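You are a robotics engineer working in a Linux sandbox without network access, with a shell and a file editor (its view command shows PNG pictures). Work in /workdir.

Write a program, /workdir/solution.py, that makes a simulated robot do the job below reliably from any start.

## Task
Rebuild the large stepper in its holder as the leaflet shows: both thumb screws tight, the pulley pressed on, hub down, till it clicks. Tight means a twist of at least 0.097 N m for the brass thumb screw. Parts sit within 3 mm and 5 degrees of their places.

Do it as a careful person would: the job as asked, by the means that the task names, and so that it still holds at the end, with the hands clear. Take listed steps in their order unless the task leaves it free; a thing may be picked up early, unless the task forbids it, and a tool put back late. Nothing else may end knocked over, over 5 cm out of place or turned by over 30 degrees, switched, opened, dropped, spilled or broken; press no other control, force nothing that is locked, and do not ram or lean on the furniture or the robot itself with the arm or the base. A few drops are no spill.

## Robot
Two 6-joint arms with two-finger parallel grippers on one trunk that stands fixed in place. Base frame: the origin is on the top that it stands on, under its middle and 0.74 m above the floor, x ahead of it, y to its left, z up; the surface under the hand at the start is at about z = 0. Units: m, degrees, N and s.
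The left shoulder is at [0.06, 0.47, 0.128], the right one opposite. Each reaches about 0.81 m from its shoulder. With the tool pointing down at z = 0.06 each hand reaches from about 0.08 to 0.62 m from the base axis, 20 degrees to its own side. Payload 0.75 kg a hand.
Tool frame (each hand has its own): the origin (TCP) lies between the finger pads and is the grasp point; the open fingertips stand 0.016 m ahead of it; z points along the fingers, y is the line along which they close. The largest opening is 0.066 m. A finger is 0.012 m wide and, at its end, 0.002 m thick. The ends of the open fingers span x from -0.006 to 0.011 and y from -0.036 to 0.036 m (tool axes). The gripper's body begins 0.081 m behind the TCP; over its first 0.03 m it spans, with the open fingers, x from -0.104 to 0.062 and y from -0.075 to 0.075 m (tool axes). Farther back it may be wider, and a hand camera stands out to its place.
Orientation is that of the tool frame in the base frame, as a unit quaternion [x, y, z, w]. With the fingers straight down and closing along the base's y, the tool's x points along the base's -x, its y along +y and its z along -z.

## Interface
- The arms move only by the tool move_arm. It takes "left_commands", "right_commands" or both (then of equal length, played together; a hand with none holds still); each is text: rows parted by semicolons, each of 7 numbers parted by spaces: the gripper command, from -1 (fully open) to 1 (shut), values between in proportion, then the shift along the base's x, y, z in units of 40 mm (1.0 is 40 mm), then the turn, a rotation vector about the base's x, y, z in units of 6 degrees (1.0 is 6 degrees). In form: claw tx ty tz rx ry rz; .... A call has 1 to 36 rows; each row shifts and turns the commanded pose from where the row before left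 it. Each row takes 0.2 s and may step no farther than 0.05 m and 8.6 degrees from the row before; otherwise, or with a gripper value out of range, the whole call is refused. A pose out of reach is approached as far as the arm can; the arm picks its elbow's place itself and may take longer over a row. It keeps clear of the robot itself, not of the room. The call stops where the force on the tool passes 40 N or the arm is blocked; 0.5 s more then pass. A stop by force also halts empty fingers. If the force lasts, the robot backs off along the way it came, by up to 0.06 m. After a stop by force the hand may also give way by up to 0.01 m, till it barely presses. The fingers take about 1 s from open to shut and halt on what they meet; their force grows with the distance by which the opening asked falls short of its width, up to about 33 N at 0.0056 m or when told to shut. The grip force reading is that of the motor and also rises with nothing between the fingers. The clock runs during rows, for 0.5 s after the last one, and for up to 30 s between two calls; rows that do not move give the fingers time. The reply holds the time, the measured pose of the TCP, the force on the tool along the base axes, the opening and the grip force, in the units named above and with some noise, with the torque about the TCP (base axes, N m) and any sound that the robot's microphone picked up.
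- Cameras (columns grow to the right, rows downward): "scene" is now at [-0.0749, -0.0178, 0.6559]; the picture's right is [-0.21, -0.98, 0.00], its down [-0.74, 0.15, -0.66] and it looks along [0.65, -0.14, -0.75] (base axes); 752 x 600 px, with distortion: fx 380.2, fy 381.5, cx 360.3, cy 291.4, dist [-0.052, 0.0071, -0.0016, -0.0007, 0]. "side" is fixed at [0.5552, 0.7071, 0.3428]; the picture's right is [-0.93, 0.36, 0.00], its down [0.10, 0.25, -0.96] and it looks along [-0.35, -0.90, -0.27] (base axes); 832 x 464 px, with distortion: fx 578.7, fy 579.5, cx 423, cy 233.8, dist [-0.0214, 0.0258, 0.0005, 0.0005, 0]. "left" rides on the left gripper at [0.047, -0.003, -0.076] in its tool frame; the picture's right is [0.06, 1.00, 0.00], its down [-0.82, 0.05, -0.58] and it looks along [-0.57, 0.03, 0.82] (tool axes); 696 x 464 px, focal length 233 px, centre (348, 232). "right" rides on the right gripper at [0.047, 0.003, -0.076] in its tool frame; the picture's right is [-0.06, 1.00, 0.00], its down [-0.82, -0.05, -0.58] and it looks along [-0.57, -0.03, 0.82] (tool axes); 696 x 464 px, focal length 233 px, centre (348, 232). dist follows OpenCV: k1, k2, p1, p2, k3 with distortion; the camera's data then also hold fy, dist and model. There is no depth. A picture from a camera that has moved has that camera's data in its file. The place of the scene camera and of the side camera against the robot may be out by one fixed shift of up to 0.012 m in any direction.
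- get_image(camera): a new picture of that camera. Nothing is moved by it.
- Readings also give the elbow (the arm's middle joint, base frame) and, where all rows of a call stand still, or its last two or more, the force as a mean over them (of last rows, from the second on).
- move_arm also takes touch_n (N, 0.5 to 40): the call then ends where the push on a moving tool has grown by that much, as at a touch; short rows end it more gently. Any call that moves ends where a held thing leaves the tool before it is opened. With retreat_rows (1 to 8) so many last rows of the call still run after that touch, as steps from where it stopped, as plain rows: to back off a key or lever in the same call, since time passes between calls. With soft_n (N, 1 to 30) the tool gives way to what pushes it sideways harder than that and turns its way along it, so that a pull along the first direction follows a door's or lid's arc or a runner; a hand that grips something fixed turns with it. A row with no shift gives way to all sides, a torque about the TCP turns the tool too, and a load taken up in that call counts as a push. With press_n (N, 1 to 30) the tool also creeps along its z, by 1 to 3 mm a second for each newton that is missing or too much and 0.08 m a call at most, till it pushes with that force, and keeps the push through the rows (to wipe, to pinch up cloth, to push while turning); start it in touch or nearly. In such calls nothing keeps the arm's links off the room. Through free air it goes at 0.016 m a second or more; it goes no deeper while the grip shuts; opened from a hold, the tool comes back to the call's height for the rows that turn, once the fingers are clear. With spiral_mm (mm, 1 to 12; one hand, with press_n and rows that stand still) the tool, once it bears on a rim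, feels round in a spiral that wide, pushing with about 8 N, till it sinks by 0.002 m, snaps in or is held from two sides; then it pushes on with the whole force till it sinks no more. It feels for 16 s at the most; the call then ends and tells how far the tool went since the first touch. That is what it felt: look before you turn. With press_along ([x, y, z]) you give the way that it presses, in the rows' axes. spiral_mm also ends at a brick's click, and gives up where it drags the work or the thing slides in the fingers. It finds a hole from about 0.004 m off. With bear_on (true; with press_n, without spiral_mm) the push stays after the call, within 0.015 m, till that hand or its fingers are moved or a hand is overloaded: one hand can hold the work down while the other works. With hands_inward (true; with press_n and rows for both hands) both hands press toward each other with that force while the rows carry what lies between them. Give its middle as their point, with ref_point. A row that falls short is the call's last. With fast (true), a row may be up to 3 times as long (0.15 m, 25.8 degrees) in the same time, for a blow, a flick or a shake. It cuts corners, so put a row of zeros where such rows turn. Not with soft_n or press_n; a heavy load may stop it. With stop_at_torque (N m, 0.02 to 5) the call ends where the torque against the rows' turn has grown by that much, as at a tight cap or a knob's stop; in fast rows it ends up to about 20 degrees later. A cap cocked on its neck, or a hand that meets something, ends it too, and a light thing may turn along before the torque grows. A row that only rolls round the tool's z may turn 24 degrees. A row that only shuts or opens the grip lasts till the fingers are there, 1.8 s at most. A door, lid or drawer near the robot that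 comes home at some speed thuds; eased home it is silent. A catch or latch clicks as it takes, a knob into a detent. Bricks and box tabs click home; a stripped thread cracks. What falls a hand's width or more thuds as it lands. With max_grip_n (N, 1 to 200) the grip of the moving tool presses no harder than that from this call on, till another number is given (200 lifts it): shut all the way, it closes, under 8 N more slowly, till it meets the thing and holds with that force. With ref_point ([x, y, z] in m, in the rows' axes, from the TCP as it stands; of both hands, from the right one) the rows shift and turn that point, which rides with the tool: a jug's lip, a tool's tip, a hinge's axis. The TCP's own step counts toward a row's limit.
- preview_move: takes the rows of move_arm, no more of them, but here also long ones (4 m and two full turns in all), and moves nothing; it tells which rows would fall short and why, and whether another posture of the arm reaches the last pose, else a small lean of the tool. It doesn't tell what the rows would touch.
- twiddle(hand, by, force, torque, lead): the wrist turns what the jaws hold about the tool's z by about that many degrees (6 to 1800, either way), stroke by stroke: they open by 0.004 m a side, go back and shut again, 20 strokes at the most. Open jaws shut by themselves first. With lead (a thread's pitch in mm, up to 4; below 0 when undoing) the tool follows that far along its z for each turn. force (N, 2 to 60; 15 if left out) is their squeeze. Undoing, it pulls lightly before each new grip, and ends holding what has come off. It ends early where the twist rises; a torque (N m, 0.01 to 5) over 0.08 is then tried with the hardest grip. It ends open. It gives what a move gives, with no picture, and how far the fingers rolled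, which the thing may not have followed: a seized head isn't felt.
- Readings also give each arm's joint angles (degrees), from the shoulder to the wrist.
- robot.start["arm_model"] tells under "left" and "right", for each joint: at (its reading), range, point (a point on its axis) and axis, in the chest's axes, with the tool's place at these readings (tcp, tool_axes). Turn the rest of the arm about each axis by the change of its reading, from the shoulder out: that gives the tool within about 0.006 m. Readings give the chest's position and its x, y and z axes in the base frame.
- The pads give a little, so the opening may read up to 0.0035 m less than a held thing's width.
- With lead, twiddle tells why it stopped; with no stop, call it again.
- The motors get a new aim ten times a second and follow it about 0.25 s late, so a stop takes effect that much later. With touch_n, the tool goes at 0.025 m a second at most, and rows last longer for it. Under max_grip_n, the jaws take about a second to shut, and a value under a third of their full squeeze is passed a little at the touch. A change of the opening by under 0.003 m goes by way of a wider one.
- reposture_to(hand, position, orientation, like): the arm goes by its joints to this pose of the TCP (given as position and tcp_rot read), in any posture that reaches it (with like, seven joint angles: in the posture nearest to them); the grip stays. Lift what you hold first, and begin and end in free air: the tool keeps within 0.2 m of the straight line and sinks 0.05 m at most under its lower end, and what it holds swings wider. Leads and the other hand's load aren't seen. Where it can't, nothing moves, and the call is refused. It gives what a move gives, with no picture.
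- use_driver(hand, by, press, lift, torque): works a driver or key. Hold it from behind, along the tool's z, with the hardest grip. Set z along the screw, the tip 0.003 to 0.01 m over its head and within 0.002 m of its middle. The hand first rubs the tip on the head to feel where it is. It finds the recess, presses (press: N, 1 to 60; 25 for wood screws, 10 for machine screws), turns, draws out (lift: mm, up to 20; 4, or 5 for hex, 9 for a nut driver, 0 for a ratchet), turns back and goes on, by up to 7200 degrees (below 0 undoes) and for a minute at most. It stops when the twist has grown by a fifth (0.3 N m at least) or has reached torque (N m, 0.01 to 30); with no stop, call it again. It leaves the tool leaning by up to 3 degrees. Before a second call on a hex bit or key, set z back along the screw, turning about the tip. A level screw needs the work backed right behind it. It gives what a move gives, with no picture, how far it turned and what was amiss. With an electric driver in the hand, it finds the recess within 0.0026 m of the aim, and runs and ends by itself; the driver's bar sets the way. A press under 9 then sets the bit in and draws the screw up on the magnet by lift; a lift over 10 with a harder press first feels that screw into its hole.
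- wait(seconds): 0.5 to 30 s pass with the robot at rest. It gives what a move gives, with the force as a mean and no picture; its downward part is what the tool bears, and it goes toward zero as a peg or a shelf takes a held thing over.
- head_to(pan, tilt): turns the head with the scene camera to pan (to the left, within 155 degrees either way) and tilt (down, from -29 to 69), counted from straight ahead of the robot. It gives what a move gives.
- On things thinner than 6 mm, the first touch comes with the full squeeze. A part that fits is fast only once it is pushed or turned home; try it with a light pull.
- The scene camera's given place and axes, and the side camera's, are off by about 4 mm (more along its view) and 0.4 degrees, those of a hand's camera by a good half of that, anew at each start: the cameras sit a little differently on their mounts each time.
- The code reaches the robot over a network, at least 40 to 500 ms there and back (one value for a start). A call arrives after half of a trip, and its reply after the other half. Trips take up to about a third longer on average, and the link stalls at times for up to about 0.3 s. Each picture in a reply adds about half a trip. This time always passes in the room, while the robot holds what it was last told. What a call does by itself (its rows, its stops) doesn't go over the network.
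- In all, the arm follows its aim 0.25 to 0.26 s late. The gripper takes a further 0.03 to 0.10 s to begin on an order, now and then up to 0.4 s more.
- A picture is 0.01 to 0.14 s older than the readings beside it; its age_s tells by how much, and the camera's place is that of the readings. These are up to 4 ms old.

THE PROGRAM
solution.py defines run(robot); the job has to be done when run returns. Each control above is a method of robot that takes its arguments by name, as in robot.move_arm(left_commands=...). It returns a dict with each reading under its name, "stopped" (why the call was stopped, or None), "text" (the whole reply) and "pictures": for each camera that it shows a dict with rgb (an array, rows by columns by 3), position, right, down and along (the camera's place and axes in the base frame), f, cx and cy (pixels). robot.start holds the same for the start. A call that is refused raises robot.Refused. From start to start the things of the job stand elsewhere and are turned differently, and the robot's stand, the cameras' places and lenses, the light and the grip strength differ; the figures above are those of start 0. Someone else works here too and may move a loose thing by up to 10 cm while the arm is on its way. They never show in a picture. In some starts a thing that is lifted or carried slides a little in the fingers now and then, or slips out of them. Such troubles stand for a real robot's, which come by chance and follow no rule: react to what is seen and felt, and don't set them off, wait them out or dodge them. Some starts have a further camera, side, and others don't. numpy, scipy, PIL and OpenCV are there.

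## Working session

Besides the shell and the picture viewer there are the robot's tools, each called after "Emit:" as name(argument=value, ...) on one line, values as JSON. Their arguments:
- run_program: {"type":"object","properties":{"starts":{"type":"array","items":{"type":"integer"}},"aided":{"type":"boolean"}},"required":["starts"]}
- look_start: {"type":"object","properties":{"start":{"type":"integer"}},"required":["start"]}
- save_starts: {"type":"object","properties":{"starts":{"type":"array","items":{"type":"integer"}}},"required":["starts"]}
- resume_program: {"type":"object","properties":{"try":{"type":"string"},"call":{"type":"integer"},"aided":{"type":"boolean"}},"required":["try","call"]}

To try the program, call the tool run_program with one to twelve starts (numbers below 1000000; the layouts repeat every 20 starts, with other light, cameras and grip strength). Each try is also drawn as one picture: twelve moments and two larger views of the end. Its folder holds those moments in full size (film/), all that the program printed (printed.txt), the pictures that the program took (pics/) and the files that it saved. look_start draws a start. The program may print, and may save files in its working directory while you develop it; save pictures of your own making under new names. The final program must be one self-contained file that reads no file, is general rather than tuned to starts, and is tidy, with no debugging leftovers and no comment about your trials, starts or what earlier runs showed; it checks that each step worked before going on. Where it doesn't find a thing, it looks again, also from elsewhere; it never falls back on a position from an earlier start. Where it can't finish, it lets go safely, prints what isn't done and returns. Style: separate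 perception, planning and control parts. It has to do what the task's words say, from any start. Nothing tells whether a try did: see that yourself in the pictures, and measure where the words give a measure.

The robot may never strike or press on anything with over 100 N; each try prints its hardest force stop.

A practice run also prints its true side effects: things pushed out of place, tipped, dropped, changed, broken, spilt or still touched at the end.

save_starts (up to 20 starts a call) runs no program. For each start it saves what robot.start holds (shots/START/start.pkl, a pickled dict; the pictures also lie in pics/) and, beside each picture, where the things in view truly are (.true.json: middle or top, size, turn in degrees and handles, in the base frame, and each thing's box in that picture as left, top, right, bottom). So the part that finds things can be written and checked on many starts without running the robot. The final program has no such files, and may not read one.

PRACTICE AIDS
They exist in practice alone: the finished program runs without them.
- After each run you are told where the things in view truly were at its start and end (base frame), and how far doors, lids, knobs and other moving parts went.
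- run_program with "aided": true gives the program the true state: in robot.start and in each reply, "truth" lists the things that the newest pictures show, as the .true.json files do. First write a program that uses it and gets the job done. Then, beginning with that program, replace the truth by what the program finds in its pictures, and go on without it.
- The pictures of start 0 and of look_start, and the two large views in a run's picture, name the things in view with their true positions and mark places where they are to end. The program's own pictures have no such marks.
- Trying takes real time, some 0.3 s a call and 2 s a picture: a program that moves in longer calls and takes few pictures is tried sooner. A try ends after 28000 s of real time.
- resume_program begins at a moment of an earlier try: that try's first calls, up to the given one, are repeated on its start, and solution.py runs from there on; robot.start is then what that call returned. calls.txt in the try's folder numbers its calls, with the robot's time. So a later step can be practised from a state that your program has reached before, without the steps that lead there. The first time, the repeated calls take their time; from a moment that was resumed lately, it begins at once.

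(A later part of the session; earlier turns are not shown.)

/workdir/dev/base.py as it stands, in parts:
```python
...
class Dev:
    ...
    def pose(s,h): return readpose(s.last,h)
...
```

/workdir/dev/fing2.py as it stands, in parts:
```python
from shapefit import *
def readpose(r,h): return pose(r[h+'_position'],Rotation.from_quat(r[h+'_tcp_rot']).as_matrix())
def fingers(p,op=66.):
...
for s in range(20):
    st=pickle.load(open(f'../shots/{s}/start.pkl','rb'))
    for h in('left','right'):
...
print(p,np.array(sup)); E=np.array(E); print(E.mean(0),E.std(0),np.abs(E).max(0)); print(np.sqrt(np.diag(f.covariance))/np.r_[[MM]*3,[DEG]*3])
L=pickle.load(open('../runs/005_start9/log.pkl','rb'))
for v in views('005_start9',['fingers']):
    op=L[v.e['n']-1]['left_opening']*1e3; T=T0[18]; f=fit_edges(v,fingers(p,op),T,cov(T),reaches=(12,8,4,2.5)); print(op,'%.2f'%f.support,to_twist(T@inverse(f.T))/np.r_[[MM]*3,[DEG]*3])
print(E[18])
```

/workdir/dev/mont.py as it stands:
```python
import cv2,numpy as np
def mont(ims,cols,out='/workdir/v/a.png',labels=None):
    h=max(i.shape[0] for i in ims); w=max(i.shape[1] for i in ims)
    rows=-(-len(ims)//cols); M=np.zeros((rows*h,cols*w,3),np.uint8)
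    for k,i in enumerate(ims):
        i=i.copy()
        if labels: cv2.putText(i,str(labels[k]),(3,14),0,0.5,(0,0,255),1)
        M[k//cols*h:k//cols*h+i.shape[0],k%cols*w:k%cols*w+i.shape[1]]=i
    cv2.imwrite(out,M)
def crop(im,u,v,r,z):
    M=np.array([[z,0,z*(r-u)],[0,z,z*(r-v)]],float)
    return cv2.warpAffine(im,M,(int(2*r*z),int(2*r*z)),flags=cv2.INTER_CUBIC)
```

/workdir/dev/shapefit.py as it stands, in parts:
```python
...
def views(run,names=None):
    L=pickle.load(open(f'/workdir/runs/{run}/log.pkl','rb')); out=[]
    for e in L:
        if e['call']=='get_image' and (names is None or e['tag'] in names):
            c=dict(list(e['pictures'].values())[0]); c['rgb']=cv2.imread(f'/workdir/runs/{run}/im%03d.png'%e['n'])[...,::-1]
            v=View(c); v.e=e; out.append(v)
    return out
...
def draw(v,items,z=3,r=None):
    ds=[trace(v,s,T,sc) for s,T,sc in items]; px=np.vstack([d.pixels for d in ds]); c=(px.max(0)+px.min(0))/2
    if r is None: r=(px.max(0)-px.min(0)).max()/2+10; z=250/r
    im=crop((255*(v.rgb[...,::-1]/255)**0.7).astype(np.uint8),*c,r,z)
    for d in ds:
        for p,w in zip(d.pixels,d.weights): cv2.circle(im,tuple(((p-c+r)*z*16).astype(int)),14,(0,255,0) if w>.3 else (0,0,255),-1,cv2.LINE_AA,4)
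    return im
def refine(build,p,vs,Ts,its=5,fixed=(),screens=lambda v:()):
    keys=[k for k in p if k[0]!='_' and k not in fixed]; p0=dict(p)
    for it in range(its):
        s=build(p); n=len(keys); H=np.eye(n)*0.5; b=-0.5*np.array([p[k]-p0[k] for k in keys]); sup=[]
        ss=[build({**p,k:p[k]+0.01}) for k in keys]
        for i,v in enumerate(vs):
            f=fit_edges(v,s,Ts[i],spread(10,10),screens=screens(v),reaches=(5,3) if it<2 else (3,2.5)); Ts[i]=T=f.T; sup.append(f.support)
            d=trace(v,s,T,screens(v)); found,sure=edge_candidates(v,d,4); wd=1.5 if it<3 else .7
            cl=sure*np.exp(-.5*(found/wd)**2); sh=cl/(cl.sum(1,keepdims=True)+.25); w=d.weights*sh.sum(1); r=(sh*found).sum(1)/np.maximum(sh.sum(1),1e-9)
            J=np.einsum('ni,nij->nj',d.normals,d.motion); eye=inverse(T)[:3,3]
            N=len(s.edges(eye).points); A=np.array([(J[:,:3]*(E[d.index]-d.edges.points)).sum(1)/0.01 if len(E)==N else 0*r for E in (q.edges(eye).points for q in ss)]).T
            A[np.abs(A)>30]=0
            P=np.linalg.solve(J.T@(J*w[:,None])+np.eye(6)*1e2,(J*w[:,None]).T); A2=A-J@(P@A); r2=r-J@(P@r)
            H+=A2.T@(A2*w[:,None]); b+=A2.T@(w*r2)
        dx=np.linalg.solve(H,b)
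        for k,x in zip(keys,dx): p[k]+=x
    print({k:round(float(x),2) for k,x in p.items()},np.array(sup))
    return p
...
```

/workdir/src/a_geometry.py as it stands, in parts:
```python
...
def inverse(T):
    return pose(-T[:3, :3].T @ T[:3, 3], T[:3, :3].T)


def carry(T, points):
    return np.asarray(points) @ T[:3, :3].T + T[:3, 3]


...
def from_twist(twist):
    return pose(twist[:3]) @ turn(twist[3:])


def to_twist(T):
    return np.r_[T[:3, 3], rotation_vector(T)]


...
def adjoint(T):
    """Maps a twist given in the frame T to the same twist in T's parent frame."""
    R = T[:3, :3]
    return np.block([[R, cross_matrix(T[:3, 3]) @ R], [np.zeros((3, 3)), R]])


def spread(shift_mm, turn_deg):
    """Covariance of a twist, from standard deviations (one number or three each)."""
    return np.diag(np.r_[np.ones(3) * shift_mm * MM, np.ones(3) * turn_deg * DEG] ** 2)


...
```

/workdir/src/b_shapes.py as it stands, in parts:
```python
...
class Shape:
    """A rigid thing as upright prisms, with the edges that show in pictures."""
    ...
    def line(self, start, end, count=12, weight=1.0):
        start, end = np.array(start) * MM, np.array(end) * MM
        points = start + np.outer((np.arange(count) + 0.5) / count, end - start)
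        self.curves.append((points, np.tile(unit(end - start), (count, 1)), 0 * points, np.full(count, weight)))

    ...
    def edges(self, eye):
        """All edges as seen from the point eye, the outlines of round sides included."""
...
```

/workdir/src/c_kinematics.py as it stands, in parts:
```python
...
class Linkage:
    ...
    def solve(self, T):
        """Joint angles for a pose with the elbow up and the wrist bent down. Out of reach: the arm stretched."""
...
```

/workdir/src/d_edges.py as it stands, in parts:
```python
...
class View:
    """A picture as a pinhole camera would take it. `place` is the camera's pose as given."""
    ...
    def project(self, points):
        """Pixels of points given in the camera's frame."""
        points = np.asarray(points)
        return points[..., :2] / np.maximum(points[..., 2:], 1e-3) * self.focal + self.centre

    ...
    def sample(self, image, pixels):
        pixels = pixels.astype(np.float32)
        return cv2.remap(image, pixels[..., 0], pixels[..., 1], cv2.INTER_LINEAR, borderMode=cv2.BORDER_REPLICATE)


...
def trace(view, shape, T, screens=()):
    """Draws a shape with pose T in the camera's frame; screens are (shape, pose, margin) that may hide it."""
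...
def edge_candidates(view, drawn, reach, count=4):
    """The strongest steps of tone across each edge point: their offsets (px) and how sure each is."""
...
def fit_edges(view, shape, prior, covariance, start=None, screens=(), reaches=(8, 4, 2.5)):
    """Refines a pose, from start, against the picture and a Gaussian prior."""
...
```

```bash
cd /workdir/dev; python3 ramp2.py | head -8
```

```text
j 0 7 7 9 10 10 10 10 8 5 1 -2 -5 -5 -5 -3 2 | 2 2 2 2 2 2 2 2 3 3 3 3 3 3 3 3 | 3 3 3 3 3 3 3 3 3 3 3 3 3 3 4 4 | 4 4 4 4 4 4 4 4 4 4 4 4 4 4 4 4 | 4 4 4 4 4 4 4 4 4 4 4 4 4 4 4 4 | 4 4 4 4 4 4 4 4 4 4 4 4 4 4 4 4
j 1 6 6 6 6 5 5 5 4 4 4 4 4 3 3 3 3 | 3 3 3 8 8 8 8 8 2 1 -3 -7 -8 -8 -8 -5 | -5 -5 -4 -4 -4 -4 -4 -4 -3 -3 -3 -3 -3 -3 -3 -3 | -3 -3 -3 -3 -3 -3 -3 -3 -3 -3 -3 -3 -3 -3 -3 -3 | -3 -3 -3 -3 -3 -2 -2 -2 -2 -2 -2 -2 -2 -2 -2 -2 | -2 -2 -2 -2 -2 -2 -2 -2 -2 -2 -2 -2 -2 -2 -2 -2
j 2 4 4 5 5 5 5 6 6 5 5 5 5 6 6 6 7 | 9 9 9 9 8 8 7 7 7 7 7 7 6 7 6 6 | 6 11 20 24 24 19 12 8 2 -3 -6 -12 -10 -9 -2 3 | 3 4 4 4 4 4 4 4 5 6 6 6 6 5 5 5 | 5 5 5 5 5 4 4 4 4 4 4 4 4 8 9 8 | 8 8 8 7 7 7 7 7 7 7 7 6 6 6 6 6
j 3 -6 -7 -7 -4 -6 -6 -6 -6 -6 -6 -7 -7 -7 -7 -7 -7 | -7 -6 -6 -5 -5 -5 -5 -5 -6 -6 -6 -7 -7 -6 -5 -5 | -6 -6 -6 -5 -5 -5 -5 -5 -5 -5 -7 -4 -4 -4 -6 -6 | -2 3 7 12 13 5 1 -6 -7 -14 -19 -26 -24 -20 -15 -5 | -5 -5 -5 -5 -5 -7 -7 -7 -7 -7 -7 -4 -4 -5 -6 -7 | -7 -5 -5 -5 -5 -5 -6 -4 -7 -6 -4 -7 -4 -6 -5 -5
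j 4 -2 -3 -2 -2 -2 -3 -2 0 -2 0 -3 -3 -3 -2 -3 -3 | -5 -4 -4 -2 -1 0 -2 1 -2 0 1 0 -3 -1 -3 1 | -1 2 -3 -3 0 -1 1 0 2 2 1 2 -4 -3 -2 -2 | -2 -2 0 0 -1 0 -1 -1 -2 -4 2 -1 -1 -1 -1 0 | 1 7 12 17 17 12 8 1 -3 -7 -11 -19 -17 -17 -11 -2 | -3 1 0 -1 -2 -2 -2 -1 -1 1 -1 -1 -1 -1 1 0
j 5 7 7 7 4 4 4 4 4 3 3 4 4 4 5 6 6 | 6 6 6 5 5 5 5 5 5 5 5 5 5 5 5 5 | 5 5 5 5 5 5 5 5 5 5 6 6 6 6 6 6 | 6 6 6 6 6 6 6 6 6 4 4 4 4 4 4 4 | 4 4 4 4 4 4 4 4 4 4 4 4 4 4 4 4 | 6 12 16 23 23 20 14 4 4 -1 -9 -11 -14 -5 -4 -2
pos-fk [0.23 0.21 0.32]
[ 46.89  -2.83 -75.36 -28.09 -26.53  83.64] [0.29 0.24 0.24 0.15 0.1  0.17] [ 46.9   -2.65 -75.47 -28.06 -26.47  83.68] [0.27 0.21 0.22 0.07 0.12 0.06]
```

```bash
cd /workdir/dev; cat > /tmp/m.py <<'E'
import sys; sys.path.insert(0,'/workdir/dev')
from shapefit import *
# top-down rectification of scene pictures
ims=[]
for s in range(20):
    st=pickle.load(open(f'/workdir/shots/{s}/start.pkl','rb')); v=View(st['pictures']['scene'])
    xs=np.arange(0.75,0.0,-.003); ys=np.arange(.7,-.55,-.003); G=np.stack(np.broadcast_arrays(xs[:,None],ys[None],0*xs[:,None]),-1)
    px=v.project(carry(inverse(v.place),G)); im=v.sample(v.rgb,px).clip(0,255).astype(np.uint8)[...,::-1].copy()
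    for y in(.4,.5): cv2.line(im,(int((.7-y)/.003),0),(int((.7-y)/.003),300),(0,0,255))
    ims.append(im)
mont(ims,4,labels=range(20))
E
python3 /tmp/m.py
```

```text
(no output)
```

View /workdir/v/a.png

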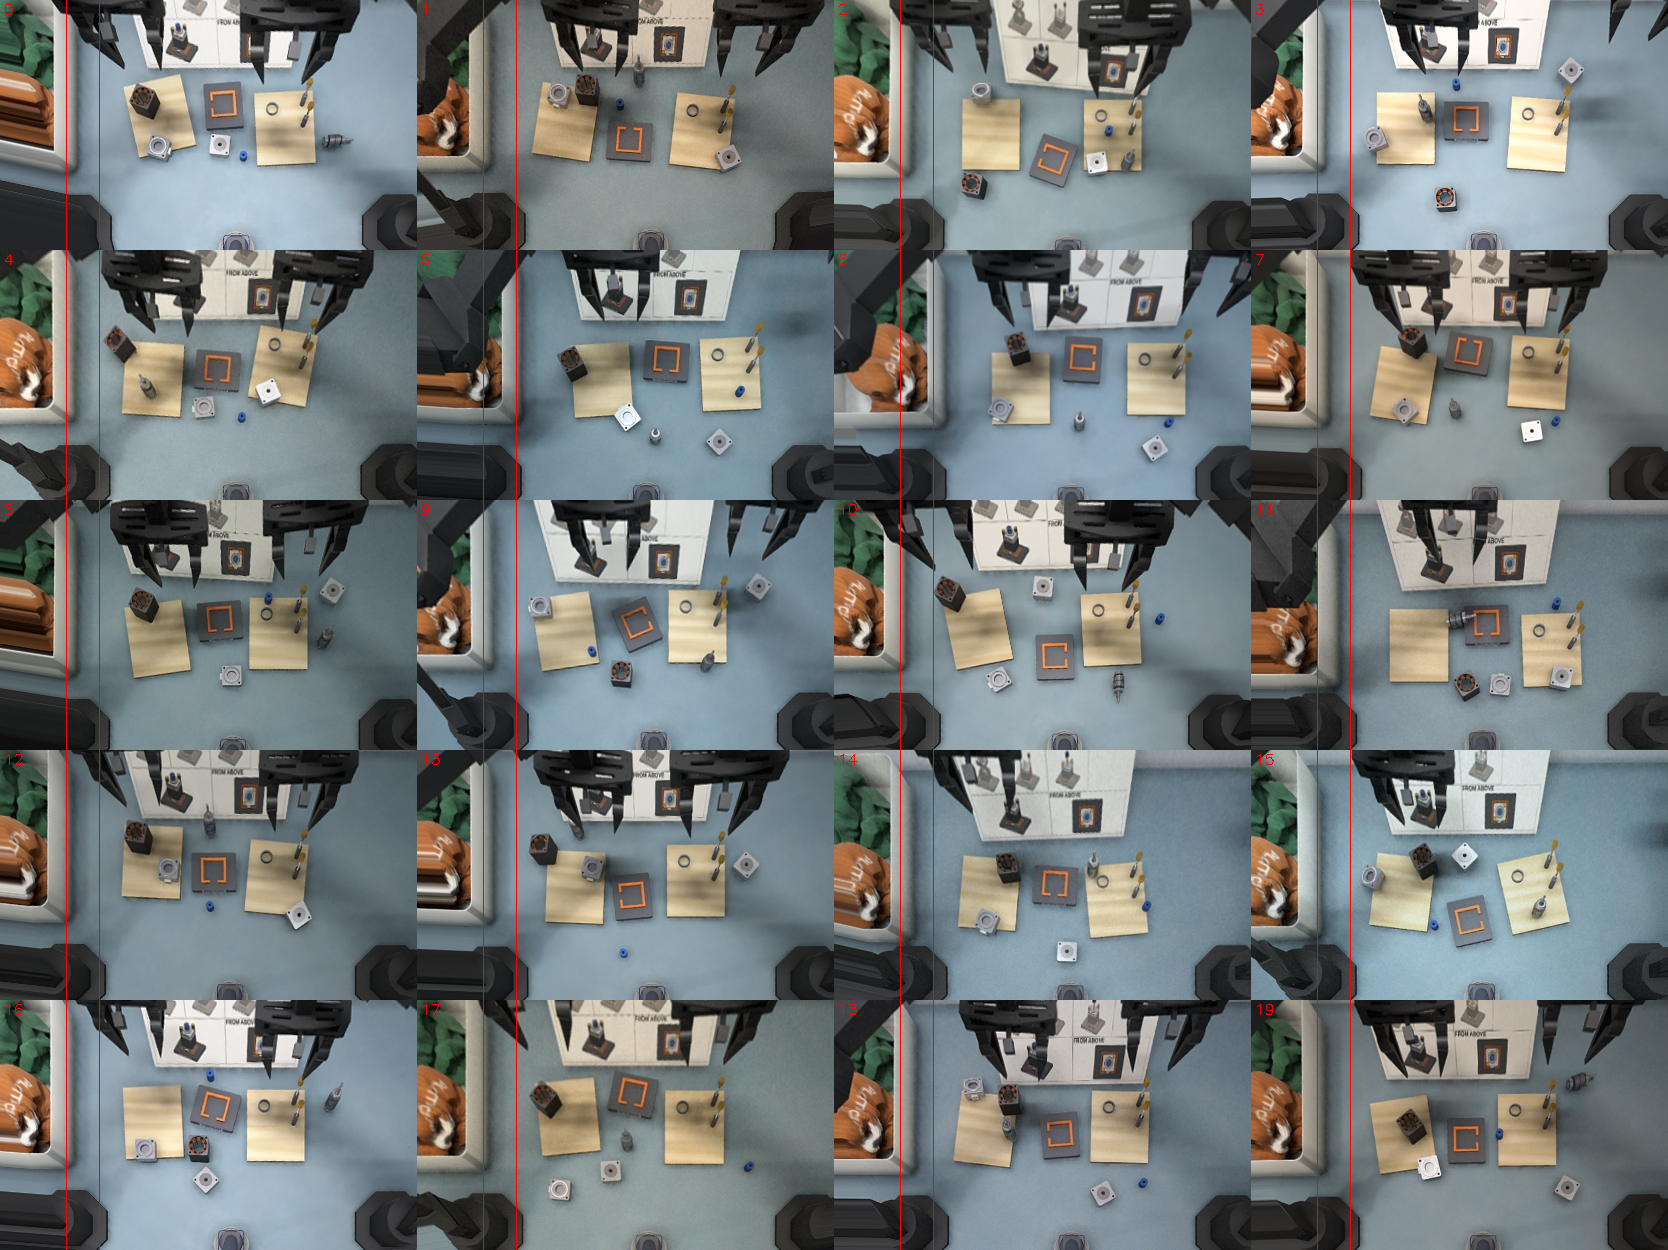

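```bash
cd /workdir/dev; python3 shapefit.py 2>&1 | grep -o "'_sg': [-0-9.]*"; cat > /tmp/m.py <<'E'
import sys; sys.path.insert(0,'/workdir/dev')
from shapefit import *
ims=[]
for v in views('005_start9',['fingers']):
    im=(255*(v.rgb[...,::-1]/255)**0.45).astype(np.uint8)[150:464,0:420]; ims.append(cv2.resize(im,None,fx=1.6,fy=1.6))
st=pickle.load(open('/workdir/shots/0/start.pkl','rb')); im=st['pictures']['side']['rgb'][0:170,340:560,::-1]
ims.append(cv2.resize((255*(im/255)**.5).astype(np.uint8),None,fx=3,fy=3,interpolation=cv2.INTER_CUBIC))
mont(ims,3)
E
python3 /tmp/m.py
```

```text
'_sg': 1.0
'_sg': 1.0
'_sg': 1.0
```

View /workdir/v/a.png

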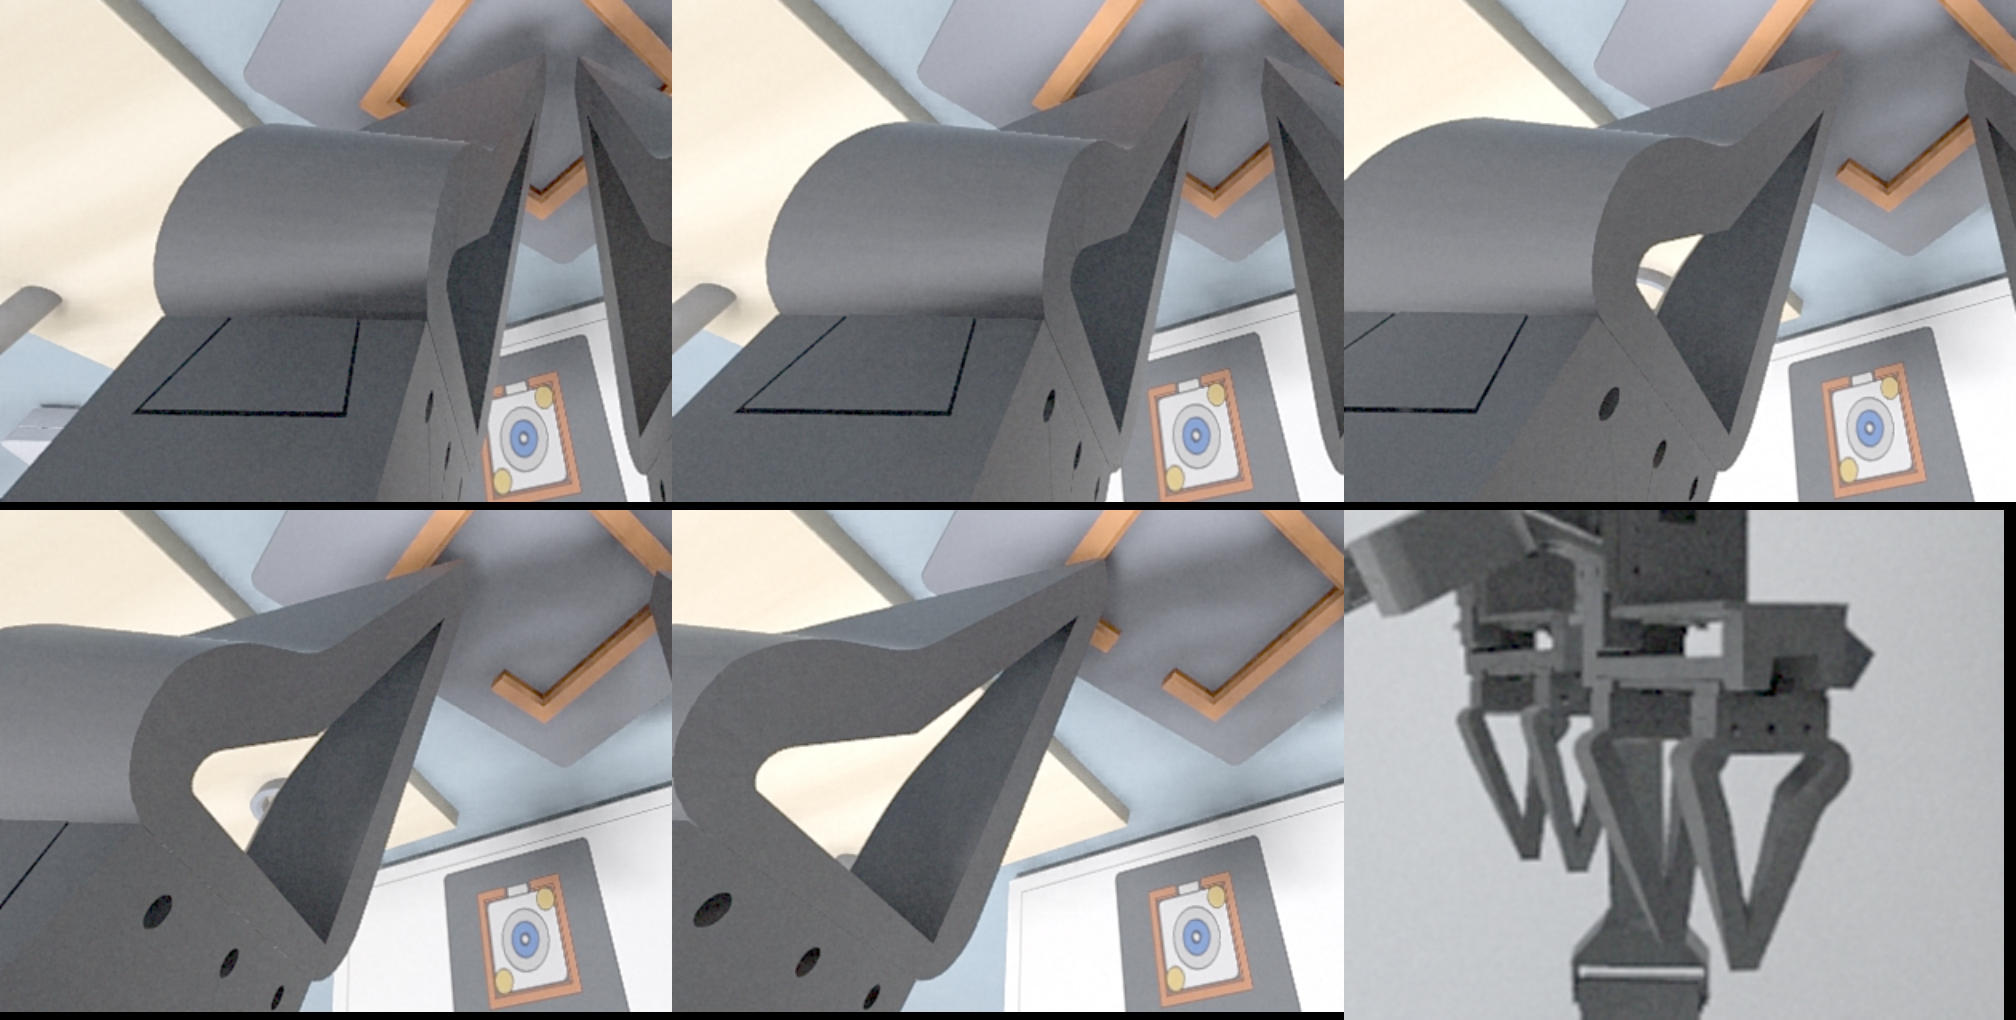

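```bash
cd /workdir/dev; cat > fing3.py <<'E'
from shapefit import *
def readpose(r,h): return pose(r[h+'_position'],Rotation.from_quat(r[h+'_tcp_rot']).as_matrix())
def fingers(p,op=66.):
    s=Shape(); s.blocks=[]
    for sg in(1,-1):
        y=sg*op/2
        s.line((7,y,p['zt']),(p['xb'],y,p['zt']),8,2)
        s.line((p['xb']-p['sb']*3,y,p['zt']-3),(p['xb']-p['sb']*55,y,p['zt']-55),30)
        s.line((p['xa']+p['sa']*2,y+sg*(1.5+p['so']*2),p['zt']-2),(p['xa']+p['sa']*30,y+sg*(1.5+p['so']*30),p['zt']-30),24)
    return s
p=dict(xa=8.5,xb=-1.9,zt=17,sb=.166,sa=.22,so=.45)
vs=[];T0=[];O=[]
for s in range(20):
    st=pickle.load(open(f'../shots/{s}/start.pkl','rb'))
    for h in('left','right'):
        v=View(st['pictures'][h]); vs.append(v); T0.append(inverse(v.place)@readpose(st,h)); O.append(st[h+'_opening']*1e3)
print(np.unique(O))
def cov(T):
    A=adjoint(inverse(T)); return A@spread(2,.25)@A.T
L=pickle.load(open('../runs/005_start9/log.pkl','rb')); C0=[cov(T) for T in T0]
Ts=list(T0); keys=list(p); extra=views('005_start9',['fingers'])
for v in extra: vs.append(v); O.append(L[v.e['n']-1]['left_opening']*1e3); T0.append(T0[18]); Ts.append(T0[18]); C0.append(spread(.15,.05))
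for it in range(10):
    n=len(keys); H=np.eye(n)*.01; b=np.zeros(n); sup=[]; E=[]
    for i,v in enumerate(vs):
        if i>=40: T0[i]=Ts[18]; Ts[i]=Ts[18]
        s=fingers(p,O[i]);ss=[fingers({**p,k:p[k]+0.001},O[i]) for k in keys]
        C=C0[i]; f=fit_edges(v,s,T0[i],C,Ts[i],reaches=(12,8,4,2.5)); Ts[i]=T=f.T; sup.append(f.support); E.append(to_twist(T0[i]@inverse(T))/np.r_[[MM]*3,[DEG]*3])
        d=trace(v,s,T); found,sure=edge_candidates(v,d,6); wd=2.5 if it<4 else .8
        cl=sure*np.exp(-.5*(found/wd)**2); sh=cl/(cl.sum(1,keepdims=True)+.25); w=d.weights*sh.sum(1); r=(sh*found).sum(1)/np.maximum(sh.sum(1),1e-9)
        J=np.einsum('ni,nij->nj',d.normals,d.motion); eye=inverse(T)[:3,3]
        A=np.array([(J[:,:3]*(q.edges(eye).points[d.index]-d.edges.points)).sum(1)/0.001 for q in ss]).T
        r=r+J@to_twist(inverse(T0[i])@T)
        Si=np.linalg.inv(np.diag(.64/np.maximum(w,1e-6))+J@C@J.T); H+=A.T@Si@A; b+=A.T@Si@r
    for k,x in zip(keys,np.linalg.solve(H,b)): p[k]+=x
print(p,np.array(sup)); E=np.array(E)[:40]; print(E.mean(0),E.std(0),np.abs(E).max(0),E[0::2].mean(0),E[1::2].mean(0),sep='\n')
# back-project silhouette points of the inner face (opening 66)
T=Ts[-1]; v=vs[-1]; B=inverse(T)
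for u,w in [(1107,562),(1106,600),(1077,618),(920,650),(860,641),(800,641),(740,660),(690,715),(674,780),(950,965),(975,915),(935,942)]:
    px=((u-672)/1.6,(w-510)/1.6+150); d=B[:3,:3]@v.ray(px); P=B[:3,3]+d*(-.033-B[1,3])/d[1]; print(px,P*1e3)
T=Ts[40]; B=inverse(T)
print(O[40:])
E
python3 fing3.py
```

```text
[66.  66.1]
{'xa': np.float64(10.671734574578466), 'xb': np.float64(0.755645477039757), 'zt': np.float64(16.7961132613735), 'sb': np.float64(0.16710297801671278), 'sa': np.float64(0.22319138078856374), 'so': np.float64(0.3548335758368999)} [0.96 0.96 0.98 0.99 0.96 0.98 0.98 0.98 0.93 0.93 0.97 0.97 0.98 0.96 0.97 0.98 0.9  0.97 0.98 0.97 0.96 0.98 0.98 0.98 0.94 0.96 0.92 0.95 0.98 0.98 0.98 0.98 0.96 0.93 0.94 0.98 0.94 0.96 0.97
 0.96 0.46 0.5  0.54 0.6  0.9 ]
[-0.3  -1.85 -1.82  0.04 -0.03  0.05]
[1.21 1.43 2.56 0.16 0.27 0.16]
[2.91 5.75 7.76 0.32 0.73 0.49]
[ 0.52 -1.81 -1.97  0.06 -0.22  0.  ]
[-1.13 -1.89 -1.67  0.01  0.15  0.11]
(271.875, 182.5) [  8.47 -33.    18.53]
(271.25, 206.25) [ -0.05 -33.    13.42]
(253.125, 217.5) [  6.35 -33.    -6.09]
(155.0, 237.5) [ 25.39 -33.   -43.28]
(117.5, 231.875) [ 29.79 -33.   -47.96]
(80.0, 231.875) [ 32.37 -33.   -51.64]
(42.5, 243.75) [ 33.3  -33.   -55.04]
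(11.25, 278.125) [ 32.03 -33.   -58.51]
(1.25, 318.75) [ 29.44 -33.   -60.94]
(173.75, 434.375) [ -9.25 -33.   -59.27]
(189.375, 403.125) [ -9.53 -33.   -54.14]
(164.375, 420.0) [ -3.72 -33.   -58.66]
[8.1, 16.0, 33.0, 49.0, 66.10000000000001]
```

```bash
cd /workdir/dev; cat > fing3.py <<'E'
from shapefit import *
def readpose(r,h): return pose(r[h+'_position'],Rotation.from_quat(r[h+'_tcp_rot']).as_matrix())
def fingers(p,op=66.):
    s=Shape(); s.blocks=[]
    for sg in(1,-1):
        y=sg*(op/2+p['y0'])
        s.line((7,y,p['zt']),(p['xb'],y,p['zt']),8,2)
        s.line((p['xb']-p['sb']*3,y+sg*p['sy']*3,p['zt']-3),(p['xb']-p['sb']*55,y+sg*p['sy']*55,p['zt']-55),30)
        s.line((p['xa']+p['sa']*2,y+sg*(1.5+p['so']*2),p['zt']-2),(p['xa']+p['sa']*30,y+sg*(1.5+p['so']*30),p['zt']-30),24)
    return s
p=dict(xa=8.5,xb=-1.9,zt=17,sb=.166,sa=.22,so=.4,y0=0.5,sy=0)
G=[]
def cov(T):
    A=adjoint(inverse(T)); return A@spread(2,.25)@A.T
for s in range(20):
    st=pickle.load(open(f'../shots/{s}/start.pkl','rb'))
    for h in('left','right'):
        v=View(st['pictures'][h]); T=inverse(v.place)@readpose(st,h); G.append(dict(T0=T,T=T,vs=[(v,66.)]))
L=pickle.load(open('../runs/005_start9/log.pkl','rb'))
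G[18]['vs']+=[(v,L[v.e['n']-1]['left_opening']*1e3) for v in views('005_start9',['fingers'])]
keys=list(p)
for it in range(14):
    n=len(keys); H=np.eye(n)*.01; b=np.zeros(n); sup=[]; E=[]
    for g in G:
        C=cov(g['T0']); v,o=g['vs'][0]
        if it<3: g['T']=fit_edges(v,fingers(p,o),g['T0'],C,g['T'],reaches=(12,8,4,2.5)).T
        T=g['T']; R=[]
        for v,o in g['vs']:
            s=fingers(p,o);ss=[fingers({**p,k:p[k]+0.001},o) for k in keys]
            d=trace(v,s,T); found,sure=edge_candidates(v,d,8); wd=3 if it<6 else .8
            cl=sure*np.exp(-.5*(found/wd)**2); sh=cl/(cl.sum(1,keepdims=True)+.25); w=d.weights*sh.sum(1); r=(sh*found).sum(1)/np.maximum(sh.sum(1),1e-9)
            J=np.einsum('ni,nij->nj',d.normals,d.motion); eye=inverse(T)[:3,3]
            A=np.array([(J[:,:3]*(q.edges(eye).points[d.index]-d.edges.points)).sum(1)/0.001 for q in ss]).T
            R.append((r,J,A,w)); sup.append(d.weights@(np.sqrt(sure)*np.exp(-.5*(found/.7)**2)).max(1)/d.weights.sum())
        r,J,A,w=map(np.concatenate,zip(*R)); r=r+J@to_twist(inverse(g['T0'])@T)
        Si=np.linalg.inv(np.diag(.64/np.maximum(w,1e-6))+J@C@J.T); H+=A.T@Si@A; b+=A.T@Si@r; g['l']=(C@J.T@Si,r,A)
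    dx=np.linalg.solve(H,b)
    for k,x in zip(keys,dx): p[k]+=x
    for g in G: K,r,A=g['l']; g['T']=g['T0']@from_twist(K@(r-A@dx)); E.append(to_twist(g['T0']@inverse(g['T']))/np.r_[[MM]*3,[DEG]*3])
print({k:round(float(x),3) for k,x in p.items()},np.sqrt(np.diag(np.linalg.inv(H))),np.array(sup),sep='\n'); E=np.array(E); print(E.mean(0),E.std(0),np.abs(E).max(0),E[0::2].mean(0),E[1::2].mean(0),sep='\n')
mont([draw(v,[(fingers(p,o),G[18]['T'],())],z=2,r=250) [150:750] for v,o in G[18]['vs'][1:5]],2)
E
python3 fing3.py
```

```text
{'xa': 8.155, 'xb': -1.77, 'zt': 16.688, 'sb': 0.362, 'sa': 0.19, 'so': 0.473, 'y0': -0.119, 'sy': 0.101}
[0.33 0.33 0.35 0.   0.   0.02 0.05 0.  ]
[0.96 0.95 0.98 0.99 0.97 0.98 0.97 0.99 0.93 0.93 0.94 0.98 0.98 0.98 0.98 0.98 0.93 0.97 0.97 0.82 0.84 0.86 0.87 0.89 0.97 0.98 0.97 0.99 0.99 0.97 0.97 0.94 0.95 0.98 0.98 0.98 0.98 0.97 0.95
 0.92 0.97 0.94 0.96 0.98 0.97]
[-0.37 -0.   -0.   -0.01 -0.    0.07]
[1.16 1.5  2.7  0.12 0.19 0.15]
[3.66 4.01 6.17 0.31 0.47 0.41]
[-0.4   0.04 -0.16  0.01  0.14  0.11]
[-0.34 -0.04  0.15 -0.03 -0.15  0.03]
```

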